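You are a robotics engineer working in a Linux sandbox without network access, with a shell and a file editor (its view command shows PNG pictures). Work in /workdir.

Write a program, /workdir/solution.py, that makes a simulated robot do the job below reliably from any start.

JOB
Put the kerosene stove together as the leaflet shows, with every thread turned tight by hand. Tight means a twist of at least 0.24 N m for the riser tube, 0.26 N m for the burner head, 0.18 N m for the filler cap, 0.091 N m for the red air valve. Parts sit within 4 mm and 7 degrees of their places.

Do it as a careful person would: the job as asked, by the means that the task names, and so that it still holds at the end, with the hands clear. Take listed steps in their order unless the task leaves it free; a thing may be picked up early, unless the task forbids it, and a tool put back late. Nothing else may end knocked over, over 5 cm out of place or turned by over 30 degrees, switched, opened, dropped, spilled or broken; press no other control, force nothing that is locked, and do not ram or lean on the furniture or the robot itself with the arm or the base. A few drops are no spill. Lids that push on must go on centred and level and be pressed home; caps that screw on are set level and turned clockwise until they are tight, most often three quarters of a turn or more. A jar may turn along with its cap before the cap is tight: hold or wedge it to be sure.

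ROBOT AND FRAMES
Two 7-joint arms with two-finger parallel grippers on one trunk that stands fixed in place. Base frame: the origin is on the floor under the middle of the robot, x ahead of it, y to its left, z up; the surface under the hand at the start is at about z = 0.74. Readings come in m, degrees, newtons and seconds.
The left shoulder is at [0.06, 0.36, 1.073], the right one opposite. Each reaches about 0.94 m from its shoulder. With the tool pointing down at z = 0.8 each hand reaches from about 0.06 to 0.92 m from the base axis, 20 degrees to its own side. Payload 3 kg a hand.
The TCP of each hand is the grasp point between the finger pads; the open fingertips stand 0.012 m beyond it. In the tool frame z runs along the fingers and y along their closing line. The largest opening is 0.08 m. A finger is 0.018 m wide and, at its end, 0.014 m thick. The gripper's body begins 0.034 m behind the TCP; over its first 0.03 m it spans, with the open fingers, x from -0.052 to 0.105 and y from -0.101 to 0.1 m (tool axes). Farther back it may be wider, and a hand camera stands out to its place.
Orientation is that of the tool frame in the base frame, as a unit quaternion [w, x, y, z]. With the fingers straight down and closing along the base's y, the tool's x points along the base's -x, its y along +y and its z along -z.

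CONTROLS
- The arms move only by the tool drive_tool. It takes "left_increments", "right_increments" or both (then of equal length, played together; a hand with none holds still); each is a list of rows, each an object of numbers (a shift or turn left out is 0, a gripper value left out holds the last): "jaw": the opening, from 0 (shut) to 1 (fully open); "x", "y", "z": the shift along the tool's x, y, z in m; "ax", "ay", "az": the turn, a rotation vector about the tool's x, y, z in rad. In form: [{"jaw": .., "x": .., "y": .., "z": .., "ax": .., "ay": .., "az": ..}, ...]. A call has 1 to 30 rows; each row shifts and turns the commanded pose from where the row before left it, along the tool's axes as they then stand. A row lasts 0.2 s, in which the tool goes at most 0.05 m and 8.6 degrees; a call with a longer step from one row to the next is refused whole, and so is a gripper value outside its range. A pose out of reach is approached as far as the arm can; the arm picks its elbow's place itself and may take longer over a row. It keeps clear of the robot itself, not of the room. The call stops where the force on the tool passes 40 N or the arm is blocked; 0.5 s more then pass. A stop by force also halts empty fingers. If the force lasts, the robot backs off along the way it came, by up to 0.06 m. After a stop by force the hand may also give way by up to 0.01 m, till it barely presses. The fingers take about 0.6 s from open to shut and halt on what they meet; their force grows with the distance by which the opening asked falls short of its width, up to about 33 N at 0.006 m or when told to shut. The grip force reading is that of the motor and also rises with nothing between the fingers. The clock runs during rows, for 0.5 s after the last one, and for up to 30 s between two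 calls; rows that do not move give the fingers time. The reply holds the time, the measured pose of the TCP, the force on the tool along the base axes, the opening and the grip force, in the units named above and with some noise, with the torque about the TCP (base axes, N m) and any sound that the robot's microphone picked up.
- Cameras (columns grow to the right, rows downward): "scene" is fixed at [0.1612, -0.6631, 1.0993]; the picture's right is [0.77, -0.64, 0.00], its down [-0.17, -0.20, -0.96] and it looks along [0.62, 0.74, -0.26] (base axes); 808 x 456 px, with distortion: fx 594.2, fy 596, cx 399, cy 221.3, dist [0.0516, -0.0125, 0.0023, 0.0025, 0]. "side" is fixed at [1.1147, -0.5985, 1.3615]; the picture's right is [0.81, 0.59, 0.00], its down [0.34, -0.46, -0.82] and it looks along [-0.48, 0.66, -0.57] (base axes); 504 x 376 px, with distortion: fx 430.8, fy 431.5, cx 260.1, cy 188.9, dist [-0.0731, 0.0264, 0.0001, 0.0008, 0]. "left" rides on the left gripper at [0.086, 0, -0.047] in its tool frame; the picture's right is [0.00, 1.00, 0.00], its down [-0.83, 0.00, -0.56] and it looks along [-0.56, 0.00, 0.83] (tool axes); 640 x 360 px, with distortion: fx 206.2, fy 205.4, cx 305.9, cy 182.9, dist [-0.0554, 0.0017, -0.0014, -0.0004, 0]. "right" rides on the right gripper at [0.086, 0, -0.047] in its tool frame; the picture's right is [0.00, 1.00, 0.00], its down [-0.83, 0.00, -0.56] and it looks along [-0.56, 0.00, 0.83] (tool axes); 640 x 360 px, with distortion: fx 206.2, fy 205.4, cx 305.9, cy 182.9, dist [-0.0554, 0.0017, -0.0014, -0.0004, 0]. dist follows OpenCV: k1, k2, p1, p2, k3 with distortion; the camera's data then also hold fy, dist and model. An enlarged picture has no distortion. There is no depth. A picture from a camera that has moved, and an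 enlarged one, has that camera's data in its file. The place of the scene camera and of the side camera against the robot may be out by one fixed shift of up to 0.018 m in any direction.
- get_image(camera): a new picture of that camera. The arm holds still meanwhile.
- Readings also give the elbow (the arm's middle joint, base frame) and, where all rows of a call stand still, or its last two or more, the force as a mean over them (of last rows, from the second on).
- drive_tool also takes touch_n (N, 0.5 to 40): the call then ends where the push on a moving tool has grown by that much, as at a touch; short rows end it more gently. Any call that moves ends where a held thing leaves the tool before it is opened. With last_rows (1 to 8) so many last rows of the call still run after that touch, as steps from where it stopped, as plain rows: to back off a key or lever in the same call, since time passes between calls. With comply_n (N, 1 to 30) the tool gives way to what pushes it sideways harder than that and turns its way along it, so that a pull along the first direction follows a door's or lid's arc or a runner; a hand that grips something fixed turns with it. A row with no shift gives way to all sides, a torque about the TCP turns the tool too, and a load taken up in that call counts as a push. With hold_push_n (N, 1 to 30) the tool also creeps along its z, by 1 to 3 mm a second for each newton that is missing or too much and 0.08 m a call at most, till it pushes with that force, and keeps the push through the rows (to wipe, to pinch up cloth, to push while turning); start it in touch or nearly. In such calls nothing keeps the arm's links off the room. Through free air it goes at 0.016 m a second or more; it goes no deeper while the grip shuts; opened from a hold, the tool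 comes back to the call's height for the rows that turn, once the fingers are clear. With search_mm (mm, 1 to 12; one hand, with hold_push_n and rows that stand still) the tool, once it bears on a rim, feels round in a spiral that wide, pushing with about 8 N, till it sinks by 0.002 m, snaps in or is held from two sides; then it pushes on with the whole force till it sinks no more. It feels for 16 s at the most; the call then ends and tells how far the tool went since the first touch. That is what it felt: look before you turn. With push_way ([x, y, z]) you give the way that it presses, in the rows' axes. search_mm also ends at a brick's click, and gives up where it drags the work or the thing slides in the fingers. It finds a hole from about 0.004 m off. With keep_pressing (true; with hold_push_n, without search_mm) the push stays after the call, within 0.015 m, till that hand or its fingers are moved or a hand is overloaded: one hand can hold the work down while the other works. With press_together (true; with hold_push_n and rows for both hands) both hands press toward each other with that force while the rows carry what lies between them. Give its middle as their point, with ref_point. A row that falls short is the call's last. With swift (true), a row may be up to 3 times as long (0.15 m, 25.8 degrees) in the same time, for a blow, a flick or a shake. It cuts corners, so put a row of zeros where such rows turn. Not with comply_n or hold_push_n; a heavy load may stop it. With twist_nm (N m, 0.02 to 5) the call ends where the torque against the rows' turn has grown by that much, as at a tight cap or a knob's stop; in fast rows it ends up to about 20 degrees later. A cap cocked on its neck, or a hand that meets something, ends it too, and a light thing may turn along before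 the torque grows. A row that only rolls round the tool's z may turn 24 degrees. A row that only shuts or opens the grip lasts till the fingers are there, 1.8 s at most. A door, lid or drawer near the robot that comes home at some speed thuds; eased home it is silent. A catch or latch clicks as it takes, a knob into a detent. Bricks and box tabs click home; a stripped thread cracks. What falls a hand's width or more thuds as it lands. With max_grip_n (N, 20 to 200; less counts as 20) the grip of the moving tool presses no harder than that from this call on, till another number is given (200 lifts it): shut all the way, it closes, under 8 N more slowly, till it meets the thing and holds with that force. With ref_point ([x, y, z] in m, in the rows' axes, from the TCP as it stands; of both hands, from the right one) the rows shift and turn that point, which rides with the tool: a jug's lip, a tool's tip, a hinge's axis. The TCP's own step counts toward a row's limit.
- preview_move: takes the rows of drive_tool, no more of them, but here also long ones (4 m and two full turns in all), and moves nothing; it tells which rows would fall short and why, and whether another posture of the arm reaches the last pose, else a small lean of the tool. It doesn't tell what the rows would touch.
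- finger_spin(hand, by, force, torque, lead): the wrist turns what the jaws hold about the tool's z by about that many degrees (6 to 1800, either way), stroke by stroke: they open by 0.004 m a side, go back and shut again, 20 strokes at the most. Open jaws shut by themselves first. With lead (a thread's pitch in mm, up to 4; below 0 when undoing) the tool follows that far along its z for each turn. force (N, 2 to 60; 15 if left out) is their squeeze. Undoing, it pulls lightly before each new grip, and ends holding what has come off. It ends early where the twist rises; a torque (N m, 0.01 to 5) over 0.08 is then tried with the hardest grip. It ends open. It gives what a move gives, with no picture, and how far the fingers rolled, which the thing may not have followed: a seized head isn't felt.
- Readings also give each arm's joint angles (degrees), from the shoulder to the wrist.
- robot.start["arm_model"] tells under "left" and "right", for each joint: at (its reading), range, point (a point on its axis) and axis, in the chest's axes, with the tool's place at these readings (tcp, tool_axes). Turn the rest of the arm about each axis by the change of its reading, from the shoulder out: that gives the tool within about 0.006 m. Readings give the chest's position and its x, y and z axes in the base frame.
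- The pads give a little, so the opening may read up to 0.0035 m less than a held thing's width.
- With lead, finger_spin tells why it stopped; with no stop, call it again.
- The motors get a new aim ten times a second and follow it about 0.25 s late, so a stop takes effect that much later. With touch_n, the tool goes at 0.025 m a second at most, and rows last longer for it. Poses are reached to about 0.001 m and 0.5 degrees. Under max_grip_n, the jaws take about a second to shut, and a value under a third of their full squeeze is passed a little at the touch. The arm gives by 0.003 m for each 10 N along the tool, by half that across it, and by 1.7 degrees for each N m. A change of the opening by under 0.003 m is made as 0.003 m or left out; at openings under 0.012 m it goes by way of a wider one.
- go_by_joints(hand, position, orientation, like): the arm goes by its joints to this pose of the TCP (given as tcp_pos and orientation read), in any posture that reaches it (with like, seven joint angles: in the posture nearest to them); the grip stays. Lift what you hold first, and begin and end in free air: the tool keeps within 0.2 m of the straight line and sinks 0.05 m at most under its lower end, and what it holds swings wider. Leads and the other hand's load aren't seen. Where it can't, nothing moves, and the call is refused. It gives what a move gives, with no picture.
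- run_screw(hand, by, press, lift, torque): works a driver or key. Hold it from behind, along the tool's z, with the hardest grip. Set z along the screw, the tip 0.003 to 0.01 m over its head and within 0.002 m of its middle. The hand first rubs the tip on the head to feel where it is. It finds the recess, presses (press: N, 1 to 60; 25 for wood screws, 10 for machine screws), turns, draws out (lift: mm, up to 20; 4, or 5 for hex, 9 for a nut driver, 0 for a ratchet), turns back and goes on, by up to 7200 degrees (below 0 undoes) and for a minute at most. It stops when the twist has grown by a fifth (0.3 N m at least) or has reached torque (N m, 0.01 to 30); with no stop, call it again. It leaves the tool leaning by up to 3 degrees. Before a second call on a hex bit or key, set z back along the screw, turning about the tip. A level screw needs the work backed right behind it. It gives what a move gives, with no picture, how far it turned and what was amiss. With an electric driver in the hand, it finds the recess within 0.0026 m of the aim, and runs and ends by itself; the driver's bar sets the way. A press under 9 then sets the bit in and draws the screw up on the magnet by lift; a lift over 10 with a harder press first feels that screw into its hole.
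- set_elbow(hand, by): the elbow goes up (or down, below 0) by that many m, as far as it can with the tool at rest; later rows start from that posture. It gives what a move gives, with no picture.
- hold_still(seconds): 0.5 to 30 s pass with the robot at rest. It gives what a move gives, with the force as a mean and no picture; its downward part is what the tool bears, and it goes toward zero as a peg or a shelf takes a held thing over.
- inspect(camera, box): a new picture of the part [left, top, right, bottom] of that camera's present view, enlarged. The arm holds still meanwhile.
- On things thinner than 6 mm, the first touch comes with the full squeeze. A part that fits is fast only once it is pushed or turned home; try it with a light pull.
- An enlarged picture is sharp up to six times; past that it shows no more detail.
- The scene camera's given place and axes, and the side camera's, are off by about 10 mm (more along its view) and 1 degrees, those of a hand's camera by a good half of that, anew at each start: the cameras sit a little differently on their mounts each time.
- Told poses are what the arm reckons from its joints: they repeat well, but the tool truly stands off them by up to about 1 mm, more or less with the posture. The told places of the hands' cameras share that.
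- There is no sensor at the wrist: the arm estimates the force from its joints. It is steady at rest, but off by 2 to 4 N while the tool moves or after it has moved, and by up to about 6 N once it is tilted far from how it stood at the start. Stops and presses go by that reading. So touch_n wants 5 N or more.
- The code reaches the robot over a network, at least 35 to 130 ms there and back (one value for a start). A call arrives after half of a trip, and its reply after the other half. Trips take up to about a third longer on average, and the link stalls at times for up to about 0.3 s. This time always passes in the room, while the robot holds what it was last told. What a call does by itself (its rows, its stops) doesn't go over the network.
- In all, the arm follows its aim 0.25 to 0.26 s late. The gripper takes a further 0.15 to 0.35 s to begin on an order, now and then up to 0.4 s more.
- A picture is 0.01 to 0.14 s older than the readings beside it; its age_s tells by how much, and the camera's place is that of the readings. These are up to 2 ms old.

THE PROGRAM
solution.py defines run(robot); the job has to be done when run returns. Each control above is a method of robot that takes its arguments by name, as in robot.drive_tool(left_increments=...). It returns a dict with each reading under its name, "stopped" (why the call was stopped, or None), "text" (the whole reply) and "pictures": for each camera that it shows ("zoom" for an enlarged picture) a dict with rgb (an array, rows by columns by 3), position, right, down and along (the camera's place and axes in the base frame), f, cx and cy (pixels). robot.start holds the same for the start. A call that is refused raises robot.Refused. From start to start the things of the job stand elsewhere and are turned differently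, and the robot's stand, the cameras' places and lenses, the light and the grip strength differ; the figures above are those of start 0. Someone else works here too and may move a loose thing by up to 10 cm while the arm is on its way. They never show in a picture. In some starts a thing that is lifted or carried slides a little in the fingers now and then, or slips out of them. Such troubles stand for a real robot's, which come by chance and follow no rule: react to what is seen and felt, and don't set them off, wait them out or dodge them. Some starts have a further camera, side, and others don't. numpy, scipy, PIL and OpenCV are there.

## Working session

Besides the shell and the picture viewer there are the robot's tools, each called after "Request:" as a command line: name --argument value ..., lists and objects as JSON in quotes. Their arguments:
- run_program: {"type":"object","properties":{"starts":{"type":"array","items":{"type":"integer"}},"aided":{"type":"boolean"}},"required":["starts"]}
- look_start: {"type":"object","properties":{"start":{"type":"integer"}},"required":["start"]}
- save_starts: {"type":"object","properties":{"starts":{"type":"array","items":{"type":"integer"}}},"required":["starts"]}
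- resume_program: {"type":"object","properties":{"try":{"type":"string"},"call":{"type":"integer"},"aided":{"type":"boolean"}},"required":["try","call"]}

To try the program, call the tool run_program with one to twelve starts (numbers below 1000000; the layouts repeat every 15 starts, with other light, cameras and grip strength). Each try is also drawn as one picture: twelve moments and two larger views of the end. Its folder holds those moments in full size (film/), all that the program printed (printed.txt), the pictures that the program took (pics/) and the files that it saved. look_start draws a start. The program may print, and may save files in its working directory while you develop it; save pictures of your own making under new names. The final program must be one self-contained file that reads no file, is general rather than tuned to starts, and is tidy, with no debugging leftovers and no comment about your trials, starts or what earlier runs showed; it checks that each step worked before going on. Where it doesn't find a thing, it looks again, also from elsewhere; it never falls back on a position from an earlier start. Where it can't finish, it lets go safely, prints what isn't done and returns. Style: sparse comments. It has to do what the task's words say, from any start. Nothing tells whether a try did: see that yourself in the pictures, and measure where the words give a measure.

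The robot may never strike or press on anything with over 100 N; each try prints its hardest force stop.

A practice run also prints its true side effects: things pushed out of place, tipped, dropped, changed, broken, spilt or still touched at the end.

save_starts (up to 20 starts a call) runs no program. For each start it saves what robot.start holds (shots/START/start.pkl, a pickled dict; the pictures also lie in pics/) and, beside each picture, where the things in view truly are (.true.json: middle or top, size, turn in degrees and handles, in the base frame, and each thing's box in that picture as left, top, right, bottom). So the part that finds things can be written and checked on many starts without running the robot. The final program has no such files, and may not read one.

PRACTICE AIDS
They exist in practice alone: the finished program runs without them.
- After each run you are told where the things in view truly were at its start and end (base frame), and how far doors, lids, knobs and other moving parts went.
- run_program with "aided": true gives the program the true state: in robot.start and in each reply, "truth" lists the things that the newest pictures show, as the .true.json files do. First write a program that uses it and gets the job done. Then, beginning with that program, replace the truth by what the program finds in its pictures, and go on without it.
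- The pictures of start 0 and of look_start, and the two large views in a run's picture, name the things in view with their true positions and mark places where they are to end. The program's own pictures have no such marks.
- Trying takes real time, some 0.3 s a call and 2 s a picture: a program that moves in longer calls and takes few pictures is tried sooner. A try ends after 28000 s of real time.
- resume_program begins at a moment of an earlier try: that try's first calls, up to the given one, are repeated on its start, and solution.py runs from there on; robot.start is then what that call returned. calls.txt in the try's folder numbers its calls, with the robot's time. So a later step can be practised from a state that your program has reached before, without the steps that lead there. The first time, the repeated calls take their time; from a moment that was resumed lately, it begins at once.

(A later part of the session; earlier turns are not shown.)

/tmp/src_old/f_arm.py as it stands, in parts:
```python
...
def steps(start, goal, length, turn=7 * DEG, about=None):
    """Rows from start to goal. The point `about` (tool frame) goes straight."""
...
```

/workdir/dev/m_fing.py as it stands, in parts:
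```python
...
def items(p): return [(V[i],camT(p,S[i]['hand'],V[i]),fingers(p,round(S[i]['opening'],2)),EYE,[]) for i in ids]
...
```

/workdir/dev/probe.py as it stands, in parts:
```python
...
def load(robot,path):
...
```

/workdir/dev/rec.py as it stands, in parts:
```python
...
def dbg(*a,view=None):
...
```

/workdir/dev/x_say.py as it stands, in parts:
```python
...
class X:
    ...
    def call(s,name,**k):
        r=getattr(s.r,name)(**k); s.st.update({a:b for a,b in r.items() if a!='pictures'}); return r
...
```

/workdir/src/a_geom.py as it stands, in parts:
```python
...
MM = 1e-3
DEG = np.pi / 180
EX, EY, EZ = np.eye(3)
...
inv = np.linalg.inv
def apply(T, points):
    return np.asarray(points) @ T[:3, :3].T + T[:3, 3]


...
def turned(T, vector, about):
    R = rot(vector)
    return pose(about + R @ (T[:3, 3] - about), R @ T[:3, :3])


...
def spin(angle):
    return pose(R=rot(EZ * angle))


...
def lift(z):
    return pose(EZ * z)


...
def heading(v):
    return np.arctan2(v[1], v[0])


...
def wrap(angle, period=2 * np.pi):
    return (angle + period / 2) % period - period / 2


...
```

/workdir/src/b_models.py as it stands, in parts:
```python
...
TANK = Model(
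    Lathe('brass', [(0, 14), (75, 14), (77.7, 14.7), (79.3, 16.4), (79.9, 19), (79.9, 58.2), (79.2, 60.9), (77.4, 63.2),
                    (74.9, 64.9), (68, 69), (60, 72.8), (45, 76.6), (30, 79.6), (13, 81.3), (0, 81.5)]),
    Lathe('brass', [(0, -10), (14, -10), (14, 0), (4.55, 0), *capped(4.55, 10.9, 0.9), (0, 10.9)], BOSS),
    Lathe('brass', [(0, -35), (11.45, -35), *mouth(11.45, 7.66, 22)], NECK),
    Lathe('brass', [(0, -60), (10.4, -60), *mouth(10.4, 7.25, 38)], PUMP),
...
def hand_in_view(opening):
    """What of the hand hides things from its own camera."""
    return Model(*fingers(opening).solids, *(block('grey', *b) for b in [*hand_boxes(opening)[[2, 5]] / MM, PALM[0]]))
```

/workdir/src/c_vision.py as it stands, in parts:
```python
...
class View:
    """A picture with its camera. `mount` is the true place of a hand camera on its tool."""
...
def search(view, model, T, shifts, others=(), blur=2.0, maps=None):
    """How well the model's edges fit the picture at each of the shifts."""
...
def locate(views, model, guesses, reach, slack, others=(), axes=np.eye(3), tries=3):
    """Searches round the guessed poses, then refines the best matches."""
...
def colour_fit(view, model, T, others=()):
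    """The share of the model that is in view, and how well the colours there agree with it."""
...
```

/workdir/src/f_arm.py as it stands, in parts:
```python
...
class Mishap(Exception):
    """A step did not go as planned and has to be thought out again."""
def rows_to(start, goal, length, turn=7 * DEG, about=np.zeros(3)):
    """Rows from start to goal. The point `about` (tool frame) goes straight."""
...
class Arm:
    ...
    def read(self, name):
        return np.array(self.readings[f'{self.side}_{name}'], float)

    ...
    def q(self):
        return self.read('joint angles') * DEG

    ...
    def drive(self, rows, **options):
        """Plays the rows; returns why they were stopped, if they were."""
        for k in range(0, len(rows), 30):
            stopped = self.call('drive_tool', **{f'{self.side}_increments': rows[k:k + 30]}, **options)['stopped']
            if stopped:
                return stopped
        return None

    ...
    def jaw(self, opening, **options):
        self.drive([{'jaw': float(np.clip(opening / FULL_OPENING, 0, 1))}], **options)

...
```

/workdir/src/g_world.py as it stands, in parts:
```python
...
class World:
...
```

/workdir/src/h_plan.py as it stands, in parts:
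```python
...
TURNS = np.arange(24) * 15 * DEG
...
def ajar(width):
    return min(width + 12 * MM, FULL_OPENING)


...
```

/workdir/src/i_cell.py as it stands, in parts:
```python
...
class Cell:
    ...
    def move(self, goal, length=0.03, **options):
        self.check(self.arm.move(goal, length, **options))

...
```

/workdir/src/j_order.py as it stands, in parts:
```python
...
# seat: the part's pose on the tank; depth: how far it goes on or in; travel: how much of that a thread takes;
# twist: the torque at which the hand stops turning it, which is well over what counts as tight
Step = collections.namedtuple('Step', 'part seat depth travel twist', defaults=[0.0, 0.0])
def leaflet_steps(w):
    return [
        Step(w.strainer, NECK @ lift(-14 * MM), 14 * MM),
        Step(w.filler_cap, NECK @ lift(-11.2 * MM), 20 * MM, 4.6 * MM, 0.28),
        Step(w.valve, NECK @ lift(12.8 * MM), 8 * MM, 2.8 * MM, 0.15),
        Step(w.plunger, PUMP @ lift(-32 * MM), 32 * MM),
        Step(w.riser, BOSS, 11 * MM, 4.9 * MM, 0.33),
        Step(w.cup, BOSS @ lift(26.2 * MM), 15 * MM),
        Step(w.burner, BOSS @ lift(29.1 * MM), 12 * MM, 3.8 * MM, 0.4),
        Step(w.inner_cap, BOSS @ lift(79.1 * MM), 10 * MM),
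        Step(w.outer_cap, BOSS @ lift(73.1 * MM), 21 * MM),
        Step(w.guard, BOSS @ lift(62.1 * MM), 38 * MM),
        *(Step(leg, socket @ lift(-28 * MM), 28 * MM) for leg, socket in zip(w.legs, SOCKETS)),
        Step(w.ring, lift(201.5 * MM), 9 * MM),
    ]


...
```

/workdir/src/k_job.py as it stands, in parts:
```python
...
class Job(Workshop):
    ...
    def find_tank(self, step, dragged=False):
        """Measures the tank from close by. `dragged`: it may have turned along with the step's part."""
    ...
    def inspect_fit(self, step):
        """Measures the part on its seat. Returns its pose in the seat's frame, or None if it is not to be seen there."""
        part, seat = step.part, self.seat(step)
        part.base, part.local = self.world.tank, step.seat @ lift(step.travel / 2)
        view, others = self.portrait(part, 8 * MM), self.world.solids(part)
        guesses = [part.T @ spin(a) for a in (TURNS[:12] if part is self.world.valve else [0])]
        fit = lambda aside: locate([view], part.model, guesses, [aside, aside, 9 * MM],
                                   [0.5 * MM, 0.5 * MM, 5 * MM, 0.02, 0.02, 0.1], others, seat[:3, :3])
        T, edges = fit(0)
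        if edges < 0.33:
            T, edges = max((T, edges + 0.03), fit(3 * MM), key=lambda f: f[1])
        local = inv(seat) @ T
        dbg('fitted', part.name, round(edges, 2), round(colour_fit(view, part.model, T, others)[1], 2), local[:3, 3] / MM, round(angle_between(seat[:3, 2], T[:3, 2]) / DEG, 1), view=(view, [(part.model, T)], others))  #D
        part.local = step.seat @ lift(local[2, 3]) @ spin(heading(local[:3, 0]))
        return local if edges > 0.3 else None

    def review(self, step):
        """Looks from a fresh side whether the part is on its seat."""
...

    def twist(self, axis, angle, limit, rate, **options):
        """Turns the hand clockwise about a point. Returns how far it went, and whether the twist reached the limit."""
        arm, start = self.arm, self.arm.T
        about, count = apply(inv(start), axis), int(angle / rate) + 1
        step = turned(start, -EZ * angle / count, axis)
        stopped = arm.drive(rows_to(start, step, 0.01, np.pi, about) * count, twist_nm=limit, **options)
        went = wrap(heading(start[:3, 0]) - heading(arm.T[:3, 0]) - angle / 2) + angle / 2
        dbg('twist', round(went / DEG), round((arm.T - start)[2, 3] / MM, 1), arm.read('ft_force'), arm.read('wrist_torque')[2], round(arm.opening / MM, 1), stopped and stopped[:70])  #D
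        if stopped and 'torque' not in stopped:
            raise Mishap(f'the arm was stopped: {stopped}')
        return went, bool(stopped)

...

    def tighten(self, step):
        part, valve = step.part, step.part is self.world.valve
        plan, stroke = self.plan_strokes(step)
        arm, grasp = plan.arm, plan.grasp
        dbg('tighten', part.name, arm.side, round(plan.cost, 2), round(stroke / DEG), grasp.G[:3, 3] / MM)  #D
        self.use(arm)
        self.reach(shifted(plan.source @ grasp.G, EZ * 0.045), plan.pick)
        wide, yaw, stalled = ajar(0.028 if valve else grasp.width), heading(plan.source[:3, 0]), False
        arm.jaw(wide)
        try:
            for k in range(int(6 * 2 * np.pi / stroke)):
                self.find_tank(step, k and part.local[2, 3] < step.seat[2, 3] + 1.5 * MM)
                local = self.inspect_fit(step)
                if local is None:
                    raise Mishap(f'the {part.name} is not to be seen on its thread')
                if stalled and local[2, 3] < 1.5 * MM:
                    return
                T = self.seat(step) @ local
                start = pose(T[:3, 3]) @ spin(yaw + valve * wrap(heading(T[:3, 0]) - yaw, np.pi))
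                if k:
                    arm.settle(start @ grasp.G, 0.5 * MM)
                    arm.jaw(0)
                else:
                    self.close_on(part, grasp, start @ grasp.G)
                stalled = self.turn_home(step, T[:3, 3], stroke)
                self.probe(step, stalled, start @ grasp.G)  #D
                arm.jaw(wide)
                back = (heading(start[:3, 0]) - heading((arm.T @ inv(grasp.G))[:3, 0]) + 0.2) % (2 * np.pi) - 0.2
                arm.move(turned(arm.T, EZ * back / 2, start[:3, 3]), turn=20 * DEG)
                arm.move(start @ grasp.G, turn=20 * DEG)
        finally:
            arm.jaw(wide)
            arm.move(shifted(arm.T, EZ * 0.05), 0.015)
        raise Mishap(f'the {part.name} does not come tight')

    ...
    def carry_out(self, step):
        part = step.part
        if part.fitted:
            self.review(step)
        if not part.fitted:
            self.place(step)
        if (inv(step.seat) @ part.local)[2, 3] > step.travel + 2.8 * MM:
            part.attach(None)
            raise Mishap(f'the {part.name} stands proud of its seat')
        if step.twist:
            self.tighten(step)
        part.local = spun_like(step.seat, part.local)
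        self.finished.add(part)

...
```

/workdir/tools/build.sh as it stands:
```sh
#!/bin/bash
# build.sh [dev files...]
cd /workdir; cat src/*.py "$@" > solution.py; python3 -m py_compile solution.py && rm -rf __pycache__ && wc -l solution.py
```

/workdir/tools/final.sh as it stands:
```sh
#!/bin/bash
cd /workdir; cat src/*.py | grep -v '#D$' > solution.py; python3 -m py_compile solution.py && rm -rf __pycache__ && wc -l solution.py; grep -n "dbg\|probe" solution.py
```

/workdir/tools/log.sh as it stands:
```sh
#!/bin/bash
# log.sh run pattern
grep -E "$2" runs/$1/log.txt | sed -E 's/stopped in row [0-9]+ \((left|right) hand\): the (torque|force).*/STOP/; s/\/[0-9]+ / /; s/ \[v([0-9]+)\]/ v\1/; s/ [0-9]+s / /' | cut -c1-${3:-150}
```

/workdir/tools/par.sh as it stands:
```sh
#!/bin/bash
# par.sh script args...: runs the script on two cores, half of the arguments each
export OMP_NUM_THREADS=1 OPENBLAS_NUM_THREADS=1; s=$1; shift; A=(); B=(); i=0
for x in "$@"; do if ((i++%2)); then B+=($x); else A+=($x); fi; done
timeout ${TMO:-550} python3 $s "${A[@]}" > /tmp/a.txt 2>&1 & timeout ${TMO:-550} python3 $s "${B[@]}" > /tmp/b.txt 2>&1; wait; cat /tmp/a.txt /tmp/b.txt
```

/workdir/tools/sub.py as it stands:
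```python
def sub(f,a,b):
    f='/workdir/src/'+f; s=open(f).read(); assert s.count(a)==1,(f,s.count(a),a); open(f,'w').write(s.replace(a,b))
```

```bash
cd /workdir && tools/log.sh 020_start14 "PROBE|true|undone|fitted|MISHAP|tank|STOP |dragged" 220 | head -70
```

```text
#367 tank 0.44 [1.28 0.25 0.58] [0.18 0.13 -1.8 ] [741.95 118.43 739.54] v1
#368 fitted air valve 0.45 0.78 [0.58 1.07 4.21] 0.2 v2
#374 tank 0.45 [-0.02 -0.34 -0.02] [0. -0.15 -0.09] [741.93 118.09 739.52] v3
#375 fitted air valve 0.36 0.82 [0.64 1.11 4.03] 0.9 v4
#383 true [-29, 106, 163] 
#389 tank 0.47 [-0.35 -0.15 0.53] [-0.05 0.05 -0.03] [741.58 117.95 740.05] v5
#390 fitted air valve 0.54 0.86 [-0.13 0.25 2.63] 1.4 v6
#397 true [-70, 106, 163] 
#404 tank 0.52 [0.18 0.41 -0.03] [0.21 -0.08 -0.18] [741.77 118.35 740.01] v8
#405 fitted air valve 0.5 0.83 [-0.4 0.42 2.24] 1.8 v9
#415 true [-131, 106, 163] 
#424 tank 0.44 [0.14 0.08 -0.09] [0.05 -0.01 0.04] [741.91 118.43 739.92] v10
#425 fitted air valve 0.48 0.85 [-0.1 -0.36 2.09] 1.0 v11
#438 true [134, 106, 163] 
#445 tank 0.51 [-0.02 -0.17 0.12] [-0.03 -0.06 0.04] [741.89 118.26 740.04] v12
#446 fitted air valve 0.56 0.81 [0.19 0.28 2.14] 1.9 v13
#457 true [85, 106, 163] 
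#466 tank 0.52 [-0.12 0.08 -0.12] [0.04 0.09 -0.24] [741.77 118.34 739.92] v14
#467 fitted air valve 0.51 0.8 [-0.03 0.33 1.87] 1.7 v15
#472 true [-95, 106, 163] 
#479 tank 0.48 [0.43 -0.06 0.02] [0.05 -0.21 0.21] [742.2 118.29 739.94] v16
#480 fitted air valve 0.32 0.68 [0.23 0.14 1.63] 1.5 v17
#490 true [-136, 106, 163] 
#497 tank 0.48 [-0.09 0.18 0.16] [0.01 -0. 0.02] [742.1 118.47 740.1 ] v18
#498 fitted air valve 0.45 0.82 [-0.3 -0.59 1.08] 1.0 v19
#502 true [44, 106, 163] 
#508 dragged? 0.55 0.55 -0.09892714341328647 
#508 tank 0.51 [0.02 -0.42 -0.07] [-0.25 0.17 -0.08] [742.13 118.05 740.04] v20
#509 fitted air valve 0.35 0.82 [-0.11 0.24 1.26] 0.4 v21
#516 true [-136, 106, 163] 
#522 dragged? 0.54 0.54 -0.11612838339319838 
#522 tank 0.51 [0.37 0.7 0.09] [-0.03 -0.01 -0.06] [742.49 118.75 740.13] v22
#523 fitted air valve 0.35 0.81 [0.09 -0.17 0.79] 1.1 v23
#533 true [99, 105, 163] 
#540 dragged? 0.54 0.54 -0.11797785726365738 
#540 tank 0.49 [0.47 0.2 -0.07] [0.08 -0.03 -0.37] [742.96 118.94 740.06] v24
#541 fitted air valve 0.49 0.8 [0.17 -0.08 0.47] 1.8 v25
#548 true [63, 105, 163] 
#555 dragged? 0.5 0.5 -0.10806128580409856 
#555 tank 0.48 [0.08 0.44 -0.18] [0.2 0.08 0.02] [743.05 119.38 739.88] v26
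#556 fitted air valve 0.42 0.81 [-0.21 -0.46 0.18] 1.8 v27
#570 true [37, 105, 163] 
#574 undone [87, 105, 163] 
#614 PROBE 0.1 25!:82/105/163:10.7>10.6 30:77/106/163:10.7>10.6 30:79/105/163:10.6>10.6 30:78/105/163:10.6>10.6 30:80/105/163:10.7>10.7 
#654 PROBE 0.15 15!:93/105/163:10.6>10.6 18!:90/105/163:10.6>10.6 11!:99/105/163:10.6>10.6 15!:93/105/163:10.7>10.7 30:80/106/163:10.6>10.6 
#678 PROBE 0.2 30:81/106/163:10.7>10.7 30:81/105/163:10.7>10.7 30:81/105/163:10.7>10.7 
#702 PROBE 0.25 14!:97/105/162:10.7>10.7 30:81/105/162:10.7>10.7 21!:89/105/162:10.7>10.7 
#726 PROBE 0.3 19!:92/105/163:10.7>10.7 30:81/106/163:10.7>10.7 30:81/106/163:10.6>10.6 
#750 PROBE 0.4 30:81/106/163:10.6>10.6 30:81/106/163:10.6>10.6 30:82/106/163:10.6>10.6 
#774 PROBE 0.5 30:81/106/163:10.6>10.6 30:81/106/163:10.6>10.6 30:81/106/164:10.6>10.6 
#798 PROBE 0.7 30:81/106/163:10.6>10.6 30:81/107/164:10.6>10.6 30:81/107/164:10.6>10.6 
```

```bash
cd /workdir && wc -l runs/020_start14/calls.txt; sed -n 566,574p runs/020_start14/calls.txt | cut -c1-120; tools/log.sh 020_start14 "twist" 100 | head -32 | awk '{print $1,$3,$NF}' | tr '\n' ';'; cat > dev/e8.py <<'EOF'

def true_yaw(job,*names):
    tr=job.arm.call('get_image',camera=job.arm.side)['truth']; tr=tr['things'] if isinstance(tr,dict) else tr
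    return [next((round(t['yaw']) for t in tr if t['name']==n),None) for n in names]
NAMES=('red air valve','filler cap','stove tank')
def run(robot):
    s=load(robot,'/workdir/runs/019_start14/ck/359.pkl'); arm=s.arm
    arm.readings.update({k:v for k,v in robot.start.items() if k not in('pictures','truth')})
    axis=apply(arm.T,EZ*0.01); dbg('q',arm.q/DEG,true_yaw(s,*NAMES))
    total=[0]
    def recentre():
        if total[0]>125*DEG:
            arm.jaw(0.04)
            for _ in range(2): arm.move(turned(arm.T,EZ*np.pi/2,axis),turn=20*DEG)
            arm.jaw(0); total[0]-=np.pi
    for limit in (0.15,0.2,0.25,0.3,0.35,0.4,0.5,0.6,0.8,1.0):
        out=[]
        for k in range(5):
            recentre()
            arm.jaw(arm.opening+4*MM); arm.jaw(0); w=arm.opening; y0=true_yaw(s,*NAMES)
            went,stopped=s.twist(axis,45*DEG,limit,1.5*DEG); y=true_yaw(s,*NAMES); total[0]+=went
            out.append(f'{went/DEG:.0f}{"!"*stopped}:{y0[0]}>{y[0]}/{y[1]}/{y[2]}:{w/MM:.1f}>{arm.opening/MM:.1f}')
        dbg('PROBE',limit,round(arm.q[6]/DEG),*out)
EOF
tools/build.sh dev/rec.py dev/probe.py dev/e8.py
```

```text
800 runs/020_start14/calls.txt
566 715.0 s drive_tool
567 716.1 s drive_tool
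568 717.3 s drive_tool
569 718.4 s drive_tool
570 718.4 s get_image
571 719.6 s drive_tool
572 720.8 s drive_tool
573 723.7 s drive_tool
574 723.8 s get_image
#379 34 STOP;#382 30 None;#393 12 STOP;#396 30 None;#411 32 STOP;#414 30 None;#431 58 STOP;#434 7 STOP;#437 30 None;#450 11 STOP;#453 8 STOP;#456 30 None;#471 180 None;#486 12 STOP;#489 30 None;#501 180 None;#515 180 None;#529 96 STOP;#532 30 None;#544 6 STOP;#547 30 None;#560 21 STOP;#563 1 STOP;#566 2 STOP;#569 2 STOP;#581 25 STOP;#589 30 None;#597 30 None;#605 30 None;#613 30 None;#621 15 STOP;#629 18 STOP;2147 solution.py
```

Request:
resume_program --try "020_start14" --call 569 --aided true

```text
start 14: the program crashed; ended at 841 s after 138 calls; force stops 0; side effects: none; picture: runs/021_start14/film.png
truly, at the start (base frame, m): stove tank middle [0.745, 0.126, 0.798], turned 167.0 degrees; fuel strainer middle [0.568, 0.196, 0.751], turned 146.0 degrees; pump plunger middle [0.822, -0.014, 0.772], turned -56.0 degrees; copper spirit cup middle [0.76, -0.025, 0.746], turned 10.0 degrees; inner flame cap middle [0.638, -0.192, 0.747], turned -145.0 degrees; outer flame cap middle [0.609, -0.032, 0.753], turned 50.0 degrees; wind guard middle [0.664, -0.283, 0.757], turned -98.0 degrees; stove leg middle [0.82, -0.095, 0.828], turned -90.0 degrees; stove leg middle [0.82, -0.14, 0.828], turned -90.0 degrees; stove leg middle [0.82, -0.185, 0.828], turned -90.0 degrees; pan ring middle [0.799, 0.359, 0.747], turned -92.0 degrees; filler cap middle [0.728, 0.521, 0.756], turned -38.0 degrees; red air valve middle [0.622, 0.319, 0.746], turned -82.0 degrees; riser tube middle [0.716, -0.213, 0.753], turned -150.0 degrees; burner head middle [0.879, -0.329, 0.764], turned 123.0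 degrees; parts block middle [0.82, -0.195, 0.753], turned -90.0 degrees
truly, at the end (base frame, m): stove tank middle [0.787, 0.186, 0.798], turned 58.0 degrees; fuel strainer middle [0.568, 0.196, 0.751], turned 146.0 degrees; pump plunger middle [0.822, -0.014, 0.772], turned -56.0 degrees; copper spirit cup middle [0.76, -0.025, 0.746], turned 10.0 degrees; inner flame cap middle [0.638, -0.192, 0.747], turned -145.0 degrees; outer flame cap middle [0.609, -0.032, 0.753], turned 50.0 degrees; wind guard middle [0.664, -0.283, 0.757], turned -98.0 degrees; stove leg middle [0.82, -0.095, 0.828], turned -90.0 degrees; stove leg middle [0.82, -0.14, 0.828], turned -90.0 degrees; stove leg middle [0.82, -0.185, 0.828], turned -90.0 degrees; pan ring middle [0.8, 0.362, 0.747], turned -92.0 degrees; filler cap middle [0.778, 0.137, 0.845], turned 1.0 degrees; red air valve middle [0.778, 0.137, 0.861], turned -72.0 degrees; riser tube middle [0.716, -0.213, 0.753], turned -150.0 degrees; burner head middle [0.879, -0.329, 0.764], turned 123.0 degrees; kerosene stove leaflet middle [1.064, 0.069, 0.873], turned -81.0 degrees
Traceback (most recent call last):
  File "solution.py", line 2143, in run
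    recentre()
    ~~~~~~~~^^
  File "solution.py", line 2138, in recentre
    for _ in range(2): arm.move(turned(arm.T,EZ*np.pi/2,axis),turn=20*DEG)
                       ~~~~~~~~^^^^^^^^^^^^^^^^^^^^^^^^^^^^^^^^^^^^^^^^^^^
  File "solution.py", line 814, in move
    return self.drive(rows_to(self.T, goal, length, turn, about) + pause(wait), **options)
           ~~~~~~~~~~^^^^^^^^^^^^^^^^^^^^^^^^^^^^^^^^^^^^^^^^^^^^^^^^^^^^^^^^^^^^^^^^^^^^^
  File "solution.py", line 808, in drive
    stopped = self.call('drive_tool', **{f'{self.side}_increments': rows[k:k + 30]}, **options)['stopped']
              ~~~~~~~~~^^^^^^^^^^^^^^^^^^^^^^^^^^^^^^^^^^^^^^^^^^^^^^^^^^^^^^^^^^^^^^^^^^^^^^^^
  File "solution.py", line 2086, in _stops
    r=_drive(self,control,**k); s=r.get('stopped')
  File "solution.py", line 2062, in _count
    r=_call(self,control,**k); CALLS[0]+=1; CLOCK[0]=r.get('clock',CLOCK[0]); return r
  File "solution.py", line 785, in call
    raise Mishap(f'{control} was refused: {refusal}') from None
<run_path>.Mishap: drive_tool was refused: row 1 steps farther than a row can; nothing moved
```

```bash
cd /workdir; tools/log.sh 021_start14 "PROBE|q |STOP " 260 | head -30
```

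```text
#360 q [20.7 55.1 -5.6 63.6 5.2 61.3 52.6] [37, 105, 163] 
#385 PROBE 0.15 26 1!:37>36/105/163:11.2>11.2 25!:35>32/105/163:11.2>10.7 0!:33>32/105/163:10.7>10.7 0!:33>32/105/163:10.8>10.8 0!:32>32/105/163:10.8>10.8 
#410 PROBE 0.2 25 1!:32>32/105/163:10.9>10.9 0!:32>32/105/163:10.9>10.9 0!:32>32/105/163:11.0>11.0 0!:32>31/105/163:11.0>11.0 0!:32>31/105/163:11.0>11.0 
#435 PROBE 0.25 22 0!:32>31/105/163:11.0>11.0 1!:31>30/103/161:11.2>11.0 1!:30>29/102/160:11.0>10.9 1!:29>28/102/160:10.9>10.9 1!:29>28/102/159:11.0>11.0 
#460 PROBE 0.3 16 1!:28>27/100/158:11.0>11.0 3!:27>25/98/156:11.0>10.9 1!:25>24/97/155:11.0>11.0 1!:24>22/95/153:11.0>10.9 1!:22>22/95/153:10.9>10.9 
#485 PROBE 0.35 -5 1!:22>21/95/153:10.9>11.0 1!:22>20/94/151:11.0>11.0 14!:20>7/80/138:11.0>11.0 1!:7>5/78/136:11.0>10.9 6!:5>-2/72/129:10.9>10.9 
```

```bash
cd /workdir && for r in 018_start2 018_start5 018_start14 019_start2 019_start17 019_start29; do echo $r $(grep -m1 gripped runs/$r/log.txt | awk '{print $6}'); grep -E "twist|fitted| tighten " runs/$r/log.txt | grep -v CHECK | grep -vE "fitted (strainer|plunger|spirit|inner|outer|wind|leg|pan)" | sed -E 's/.*twist (-?[0-9]+) .*torque.*/\1!/; s/.*twist (-?[0-9]+) .*/\1/; s/.*fitted [a-z ]+ ([0-9.]+) [0-9.]+ \[ ?[-0-9.]+ [-0-9.]+ ([-0-9.]+).*/[\2]/; s/.* tighten ([a-z]+).*/@\1/' | tr '\n' ' ' | tr '@' '\n'; echo; done; grep -h PROBE runs/019_start{29,2}/log.txt | cut -c1-1100
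```

```text
018_start2 43.3
[4.81] 
filler [4.33] 180 [4.07] 180 [3.21] 157! 23 [2.58] 180 [1.9] 180 [1.12] 175! [0.69] 1! 1! 1! 1! [0.56] [2.73] 
air [3.16] 180 [2.55] 42! 30 [2.13] 180 [1.54] 180 [1.17] 157! 23 [0.96] 73! 29 [0.62] 180 [0.38] 4! 25! 3! 3! 1! [0.26] [1.53] 
riser [2.15] 180 [0.96] 180 [0.24] 180 [-0.51] 180 [-1.31] 180 [-2.07] 174! [-2.86] 27! 1! 0! 1! [-2.81] [3.25] 
burner [3.21] 180 [2.58] 180 [1.96] 180 [1.38] 180 [0.82] 180 [0.17] 180 [-0.42] 51! 4! 1! 1! [-0.63] 
018_start5 32.6
[5.09] 
filler [4.96] 180 [4.21] 180 [3.55] 180 [2.82] 180 [1.99] 180 [1.24] 177! [0.46] 1! 0! 1! 1! [0.46] [2.61] 
air [2.26] 102! 30 [2.01] 180 [1.76] 180 [1.34] 180 [0.64] 49! 23! 30 [0.49] 19! 30 [0.27] 180 [0.65] 60! 4! 4! 2! [-0.16] [1.5] 
riser [2.39] 135 [1.26] 135 [0.66] 135 [0.16] 135 [-0.47] 135 [-1.01] 135 [-1.6] 135 [-2.08] 128! [-2.71] 2! 1! 2! 10! 1! 1! 1! [-2.65] [3.36] 
burner [3.6] 180 [3.43] 180 [2.82] 180 [2.32] 180 [1.68] 180 [1.02] 180 [0.52] 117! 1! 1! 1! [0.15] 
018_start14 40.4
[4.72] 
filler [4.81] 180 [4.23] 180 [3.33] 180 [2.56] 180 [1.8] 180 [1.16] 180 [0.31] 4! 1! 1! 1! [0.09] [2.57] 
air [3.82] 102! 30 [2.1] 11! 23! 30 [2.37] 38! 30 [1.93] 37! 30 [1.37] 28! 25! 30 [2.35] 25! 30 [1.4] 180 [1.78] 180 [1.25] 180 [0.98] 108! 1! 1! 1! [0.66] [1.31] 
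riser [2.03] 180 [0.96] 180 [0.24] 180 [-0.44] 180 [-1.13] 180 [-2.02] 171! [-2.7] 16! 2! 1! 1! [-2.66] [2.93] 
burner [3.36] 180 [2.72] 180 [2.08] 180 [1.36] 180 [0.79] 180 [0.07] 180 [-0.52] 11! 1! 1! 1! [-0.5] 
019_start2 42.6
[4.38] 
riser [5.35] 180 [3.99] 180 [3.23] 180 [2.49] 180 [1.71] 180 [1.08] 177! [0.22] 2! 1! 1! 0! [3.37] 
burner [3.09] 180 [2.58] 180 [1.93] 180 [1.31] 180 [0.73] 180 [0.03] 180 [-0.48] 49! 1! 1! 1! 
019_start17 27.1
[5.07] 
riser [5.23] 180 [4.06] 180 [3.3] 180 [2.53] 180 [1.72] 180 [0.99] 167! 2! [0.37] 13! 1! 1! 1! [3.21] 
burner [2.72] 180 [2.32] 180 [1.71] 180 [1.06] 180 [0.5] 180 [-0.1] 180 [-0.63] 83! 7! 1! 1! 
019_start29 26.2
[4.26] 
filler [4.83] 180 [4.06] 180 [3.23] 83! 30 [2.87] 180 [2.04] 180 [1.19] 179 [0.42] 59! 11! 0! 0! 0! [2.36] 
air [3.52] 
#298 349s/440 PROBE filler cap 0:-98/168/-150:-0.04:32.5 -3:-94/168/-150:-0.28:32.5 -7:-91/168/-150:-0.27:32.5 -12:-86/168/-150:-0.24:32.5 -16:-82/168/-150:-0.11:32.5 -20:-79/168/-150:-0.04:32.5 -24:-74/168/-150:-0.11:32.5 -28:-71/168/-150:-0.08:32.5 -32:-66/168/-150:-0.10:32.5 -36:-63/168/-150:-0.15:32.5 -40:-58/168/-150:-0.11:32.5 -44:-54/168/-150:-0.14:32.5 -48:-51/168/-150:-0.13:32.5 -44:-54/168/-150:-0.16:32.5 -40:-59/168/-150:-0.16:32.5 -36:-63/168/-150:-0.08:32.5 -32:-67/168/-150:-0.05:32.5 -28:-71/168/-150:-0.06:32.5 -24:-75/168/-150:-0.02:32.5 -20:-79/168/-150:0.05:32.5 -16:-83/168/-150:0.05:32.5 -12:-87/168/-150:0.13:32.5 -8:-91/168/-150:0.07:32.5 -4:-95/168/-150:0.13:32.5 -1:-98/168/-150:0.39:32.5 3:-98/168/-150:0.29:32.8 7:-98/168/-150:0.41:33.0 11:-98/168/-150:0.34:33.0 16:-98/168/-150:0.38:32.8 19:-98/168/-150:0.15:32.5 23:-98/168/-150:0.31:32.0 27:-98/168/-150:0.45:32.0 31:-98/167/-150:0.55:32.5 35:-98/167/-150:0.29:33.0 39:-98/167/-150:0.33:33.0 43:-98/167/-150:0.29:33.0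 48:-98/167/-150:0.23:32.8 51:-98/167/-150:0.24:32.5 55:-98/167/-150:0.38:32.0 59:-98/167/-150:0.30
#321 380s/510 PROBE riser tube -0:-164/-90/-164:-0.03:24.9 -3:-162/-90/-162:-0.47:24.8 -8:-157/-90/-157:-0.30:24.8 -11:-154/-90/-154:-0.25:24.8 -16:-149/-90/-149:-0.16:24.8 -20:-145/-90/-145:-0.08:24.8 -24:-141/-90/-141:0.00:24.8 -28:-137/-90/-137:0.00:24.8 -32:-133/-90/-133:0.07:24.8 -36:-129/-90/-129:0.05:24.8 -40:-125/-90/-125:0.05:24.8 -44:-121/-90/-121:0.03:24.8 -48:-117/-90/-117:0.00:24.8 -44:-121/-90/-121:-0.04:24.8 -40:-125/-90/-125:-0.05:24.8 -36:-129/-90/-129:-0.06:24.8 -32:-133/-90/-133:-0.06:24.8 -28:-137/-90/-137:-0.06:24.8 -24:-141/-90/-141:-0.05:24.8 -20:-144/-90/-144:0.05:24.9 -16:-148/-90/-148:0.12:24.9 -12:-152/-90/-152:0.25:24.9 -8:-155/-90/-155:0.27:24.9 -5:-157/-90/-157:0.34:24.9 -1:-160/-90/-160:0.38:24.9 3:-162/-90/-162:0.40:25.1 7:-165/-90/-165:0.40:25.1 11:-168/-90/-168:0.41:25.1 15:-168/-90/-168:0.27:25.2 19:-168/-90/-168:0.18:25.3 24:-168/-90/-168:0.09:25.1 28:-168/-90/-168:0.09:25.1 31:-168/-90/-168:0.20:24.9 36:-168/-90/-168:0.23:24.6 39:-168/-90/-168:0.34:24.9 44:-168/-90/-168:0.16:24.9 48:-168/-90/-168:0.14:24.8 51:-168/-90/-168:0.35:24.9 55:-168/-90/-1
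#591 700s/900 PROBE burner head 0:-31/-90/-168:-0.06:45.8 -4:-27/-90/-164:-0.51:45.8 -8:-23/-90/-161:-0.62:45.8 -12:-19/-90/-157:-0.52:45.8 -16:-15/-90/-153:-0.46:45.8 -20:-11/-90/-149:-0.34:45.8 -24:-7/-90/-145:-0.23:45.8 -28:-3/-90/-141:-0.06:45.8 -32:1/-90/-137:-0.02:45.8 -36:5/-90/-133:0.02:45.8 -40:9/-90/-129:-0.03:45.8 -44:13/-90/-125:0.04:45.8 -48:17/-90/-121:0.02:45.8 -44:13/-90/-124:0.01:45.8 -40:9/-90/-128:-0.02:45.8 -36:5/-90/-133:-0.09:45.8 -32:1/-90/-137:-0.04:45.8 -28:-3/-90/-141:0.06:45.8 -24:-7/-90/-145:0.11:45.8 -20:-11/-90/-148:0.20:45.8 -17:-14/-90/-152:0.29:45.8 -13:-18/-90/-156:0.42:45.8 -9:-21/-90/-158:0.27:45.8 -5:-22/-90/-159:0.39:45.6 -1:-25/-90/-162:0.34:45.6 3:-29/-90/-166:0.27:45.6 7:-32/-90/-168:0.40:45.6 11:-36/-90/-168:0.56:45.6 15:-39/-92/-170:0.58:45.6 19:-42/-92/-170:0.77:45.6 23:-46/-92/-170:0.85:45.6 26:-49/-92/-170:0.96:45.6 31:-49/-92/-170:0.78:46.1 35:-50/-92/-170:0.73:46.1 39:-50/-92/-170:0.49:46.1 44:-50/-92/-170:0.06:45.8 47:-50/-92/-170:0.36:45.6 51:-52/-93/-171:0.60:45.6 54:-53/-93/-171:0.85:45.9 59:-53/-93/-171:0.66:46.1 63:-53/-93/-171:0.
```

```bash
cd /workdir
python3 - <<'EOF'
exec(open('tools/sub.py').read())
sub('j_order.py','4.6 * MM, 0.28)','4.6 * MM, 0.26)')
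sub('j_order.py','2.8 * MM, 0.15)','2.8 * MM, 0.2)')
sub('j_order.py','4.9 * MM, 0.33)','4.9 * MM, 0.28)')
sub('j_order.py','3.8 * MM, 0.4)','3.8 * MM, 0.3)')
sub('j_order.py','''# twist: the torque at which the hand stops turning it, which is well over what counts as tight''','''# twist: the torque that the thread has to stand: more than counts as tight, less than turns the tank along''')
s=open('src/k_job.py').read()
a=s.index("    def twist("); b=s.index("    def tighten(")
s=s[:a]+'''    def twist(self, axis, angle, rate, **options):
        """Turns the hand clockwise about a point. Returns how far it went, and whether the twist stopped it."""
        arm, start = self.arm, self.arm.T
        about, count = apply(inv(start), axis), int(angle / rate) + 1
        step = turned(start, -EZ * angle / count, axis)
        stopped = arm.drive(rows_to(start, step, 0.01, np.pi, about) * count, **options)
        went = wrap(heading(start[:3, 0]) - heading(arm.T[:3, 0]) - angle / 2) + angle / 2
        dbg('twist', round(went / DEG), round((arm.T - start)[2, 3] / MM, 1), arm.read('ft_force'), arm.read('wrist_torque')[2], round(arm.opening / MM, 1), stopped and stopped[:70])  #D
        if stopped and 'torque' not in stopped:
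            raise Mishap(f'the arm was stopped: {stopped}')
        return went, bool(stopped)

    def turn_home(self, step, axis, stroke):
        """One stroke with the part in the grip. True once the part stands against the full twist time after time."""
        arm, stalls, stopped = self.arm, 0, False
        while stalls < 3 and stroke > (0 if stopped else 10 * DEG):
            if stopped:
                arm.jaw(arm.opening + 4 * MM)
                arm.jaw(0)
                went, stopped = self.twist(axis, 12 * DEG, 1.5 * DEG, twist_nm=step.twist)
                stalls = stalls + 1 if stopped and went < 5 * DEG else 0
            else:
                went, stopped = self.twist(axis, stroke, 6 * DEG, twist_nm=step.twist, hold_push_n=6)
            stroke -= max(went, DEG)
        if stalls == 3 and step.part is not self.world.valve:
            self.twist(axis, 10 * DEG, 1.5 * DEG, hold_push_n=6)  # as hard as the pads hold
        return stalls == 3

'''+s[b:]
open('src/k_job.py','w').write(s)
sub('k_job.py','''        wide, yaw, stalled = ajar(0.028 if valve else grasp.width), heading(plan.source[:3, 0]), False
        arm.jaw(wide)
        try:
            for k in range(int(6 * 2 * np.pi / stroke)):
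                self.find_tank(step, k and part.local[2, 3] < step.seat[2, 3] + 1.5 * MM)
                local = self.inspect_fit(step)
                if local is None:
                    raise Mishap(f'the {part.name} is not to be seen on its thread')
                if stalled and local[2, 3] < 1.5 * MM:
                    return
''','''        wide, yaw = ajar(0.028 if valve else grasp.width), heading(plan.source[:3, 0])
        stalled, at_seat = False, 0.0
        arm.jaw(wide)
        try:
            for k in range(int(8 * 2 * np.pi / stroke)):
                self.find_tank(step, dragged=stalled or at_seat > 0)
                local = self.inspect_fit(step)
                if local is None:
                    raise Mishap(f'the {part.name} is not to be seen on its thread')
                at_seat += stroke * (local[2, 3] < 1.2 * MM)
                slipping = at_seat > 800 * DEG and not valve  # the pads slip before the twist stops the hand
                if (stalled or slipping) and local[2, 3] < 1.5 * MM:
                    return
''')
sub('k_job.py','''                self.probe(step, stalled, start @ grasp.G)  #D
''','')
sub('k_job.py','''        if part.fitted:
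            self.review(step)''','''        if part.fitted or part.T is None and part in self.unseen:
            self.review(step)''')
sub('k_job.py','''        local = inv(seat) @ T
        dbg('fitted', part.name, round(edges, 2), round(colour_fit(view, part.model, T, others)[1], 2),''','''        local, colours = inv(seat) @ T, colour_fit(view, part.model, T, others)[1]
        dbg('fitted', part.name, round(edges, 2), round(colours, 2),''')
sub('k_job.py','''return local if edges > 0.3 else None''','''return local if edges > 0.28 and colours > 0.2 else None''')
EOF
cat > /tmp/fp.py <<'EOF'
exec(open('/workdir/tools/lib.py').read())
import re
def loadview(p):
    d=pickle.load(open(p,'rb')); T=d['T']
    v=View(dict(rgb=d['rgb'],right=T[:3,0],down=T[:3,1],along=T[:3,2],position=T[:3,3],f=d['f'][0],fy=d['f'][1],cx=d['c'][0],cy=d['c'][1],dist=d['dist']))
    v.T=T; v.tool=d['tool']; v.table_tone=d['tone']; v.blinds=[(hand_in_view(round(d['opening'],4)),v.tool)]
    return v,d
w=World(); steps={s.part.name:s for s in leaflet_steps(w)}
for run in sys.argv[1:]:
    L=open(f'/workdir/runs/{run}/log.txt').read().split('\n'); name=None; out=[]
    for l in L:
        m=re.search(r'in hand ([a-z 0-9]+?) 0\.',l)
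        if m: name=m[1]; continue
        m=re.search(r' tank 0.*\[v(\d+)\]',l)
        if m and name:
            v,d=loadview(f'/workdir/runs/{run}/v/{m[1]}.pkl'); step=steps[name]; part=step.part; name=None
            seat=d['things'][0]@step.seat; others=[(globals()[n],T) for n,T in d['others']]+[(TANK,d['things'][0])]
            P=seat@lift(step.travel/2); guesses=[P@spin(a) for a in (TURNS[:12] if part is w.valve else [0])]
            r=[]
            for aside in (0,3*MM):
                T,e=locate([v],part.model,guesses,[aside,aside,9*MM],[.5*MM,.5*MM,5*MM,.02,.02,.1],others,seat[:3,:3])
                r.append(f'{e:.2f}/{colour_fit(v,part.model,T,others)[1]:.2f}/{(inv(seat)@T)[2,3]/MM:.0f}')
            out.append(part.name+' '+' '.join(r))
    print(run,'; '.join(out))
EOF
timeout 500 tools/par.sh /tmp/fp.py 018_start2 018_start5
```

```text
018_start2 strainer 0.67/0.00/-5 0.67/0.00/-5; filler cap 0.06/0.58/-2 0.09/0.76/-4; air valve 0.56/0.00/-8 0.55/0.00/-8; plunger 0.15/0.37/2 0.14/0.43/-3; riser tube 0.12/0.33/8 0.17/0.46/0; spirit cup 0.05/0.00/9 0.05/0.00/8; burner head 0.06/0.13/10 0.08/0.13/1; inner flame cap 0.17/0.25/-8 0.18/0.25/-9; outer flame cap 0.08/0.10/9 0.17/0.11/6; wind guard 0.25/0.01/-2 0.21/0.00/-8; leg 1 0.43/0.34/-7 0.42/0.38/-7; leg 2 0.47/0.56/-7 0.48/0.02/3; leg 3 0.24/0.01/-10 0.31/0.32/-7; pan ring 0.14/0.11/-10 0.13/0.06/-7
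018_start5 strainer 0.69/0.00/-5 0.69/0.00/-5; filler cap 0.12/0.11/9 0.10/0.32/-6; air valve 0.34/0.04/10 0.30/0.04/7; plunger 0.11/0.31/2 0.12/0.39/-8; riser tube 0.26/0.42/-3 0.24/0.41/-1; spirit cup 0.06/0.00/-1 0.07/0.00/1; burner head 0.05/0.18/8 0.06/0.18/2; inner flame cap 0.14/0.49/-7 0.22/0.52/-6; outer flame cap 0.33/0.00/-3 0.61/0.00/-6; wind guard 0.22/0.01/-3 0.22/0.02/-2; leg 1 0.33/0.31/-9 0.28/0.21/8; leg 2 0.43/0.35/-9 0.34/0.06/8; leg 3 0.33/0.42/-6 0.33/0.40/-0; pan ring 0.09/0.05/0 0.13/0.05/13
```

```bash
cd /workdir && sed -i 's/^TRIES=3/TRIES=4/' dev/probe.py && timeout 200 python3 dev/t_job.py 14 | cut -c1-100 && tools/build.sh dev/rec.py dev/probe.py
```

```text
14 OK 25 (air valve 3.1/60); relay riser tube r3.4 to [ 0.72 -0.35] tilt 90; (burner head 1.6/40)
2130 solution.py
```

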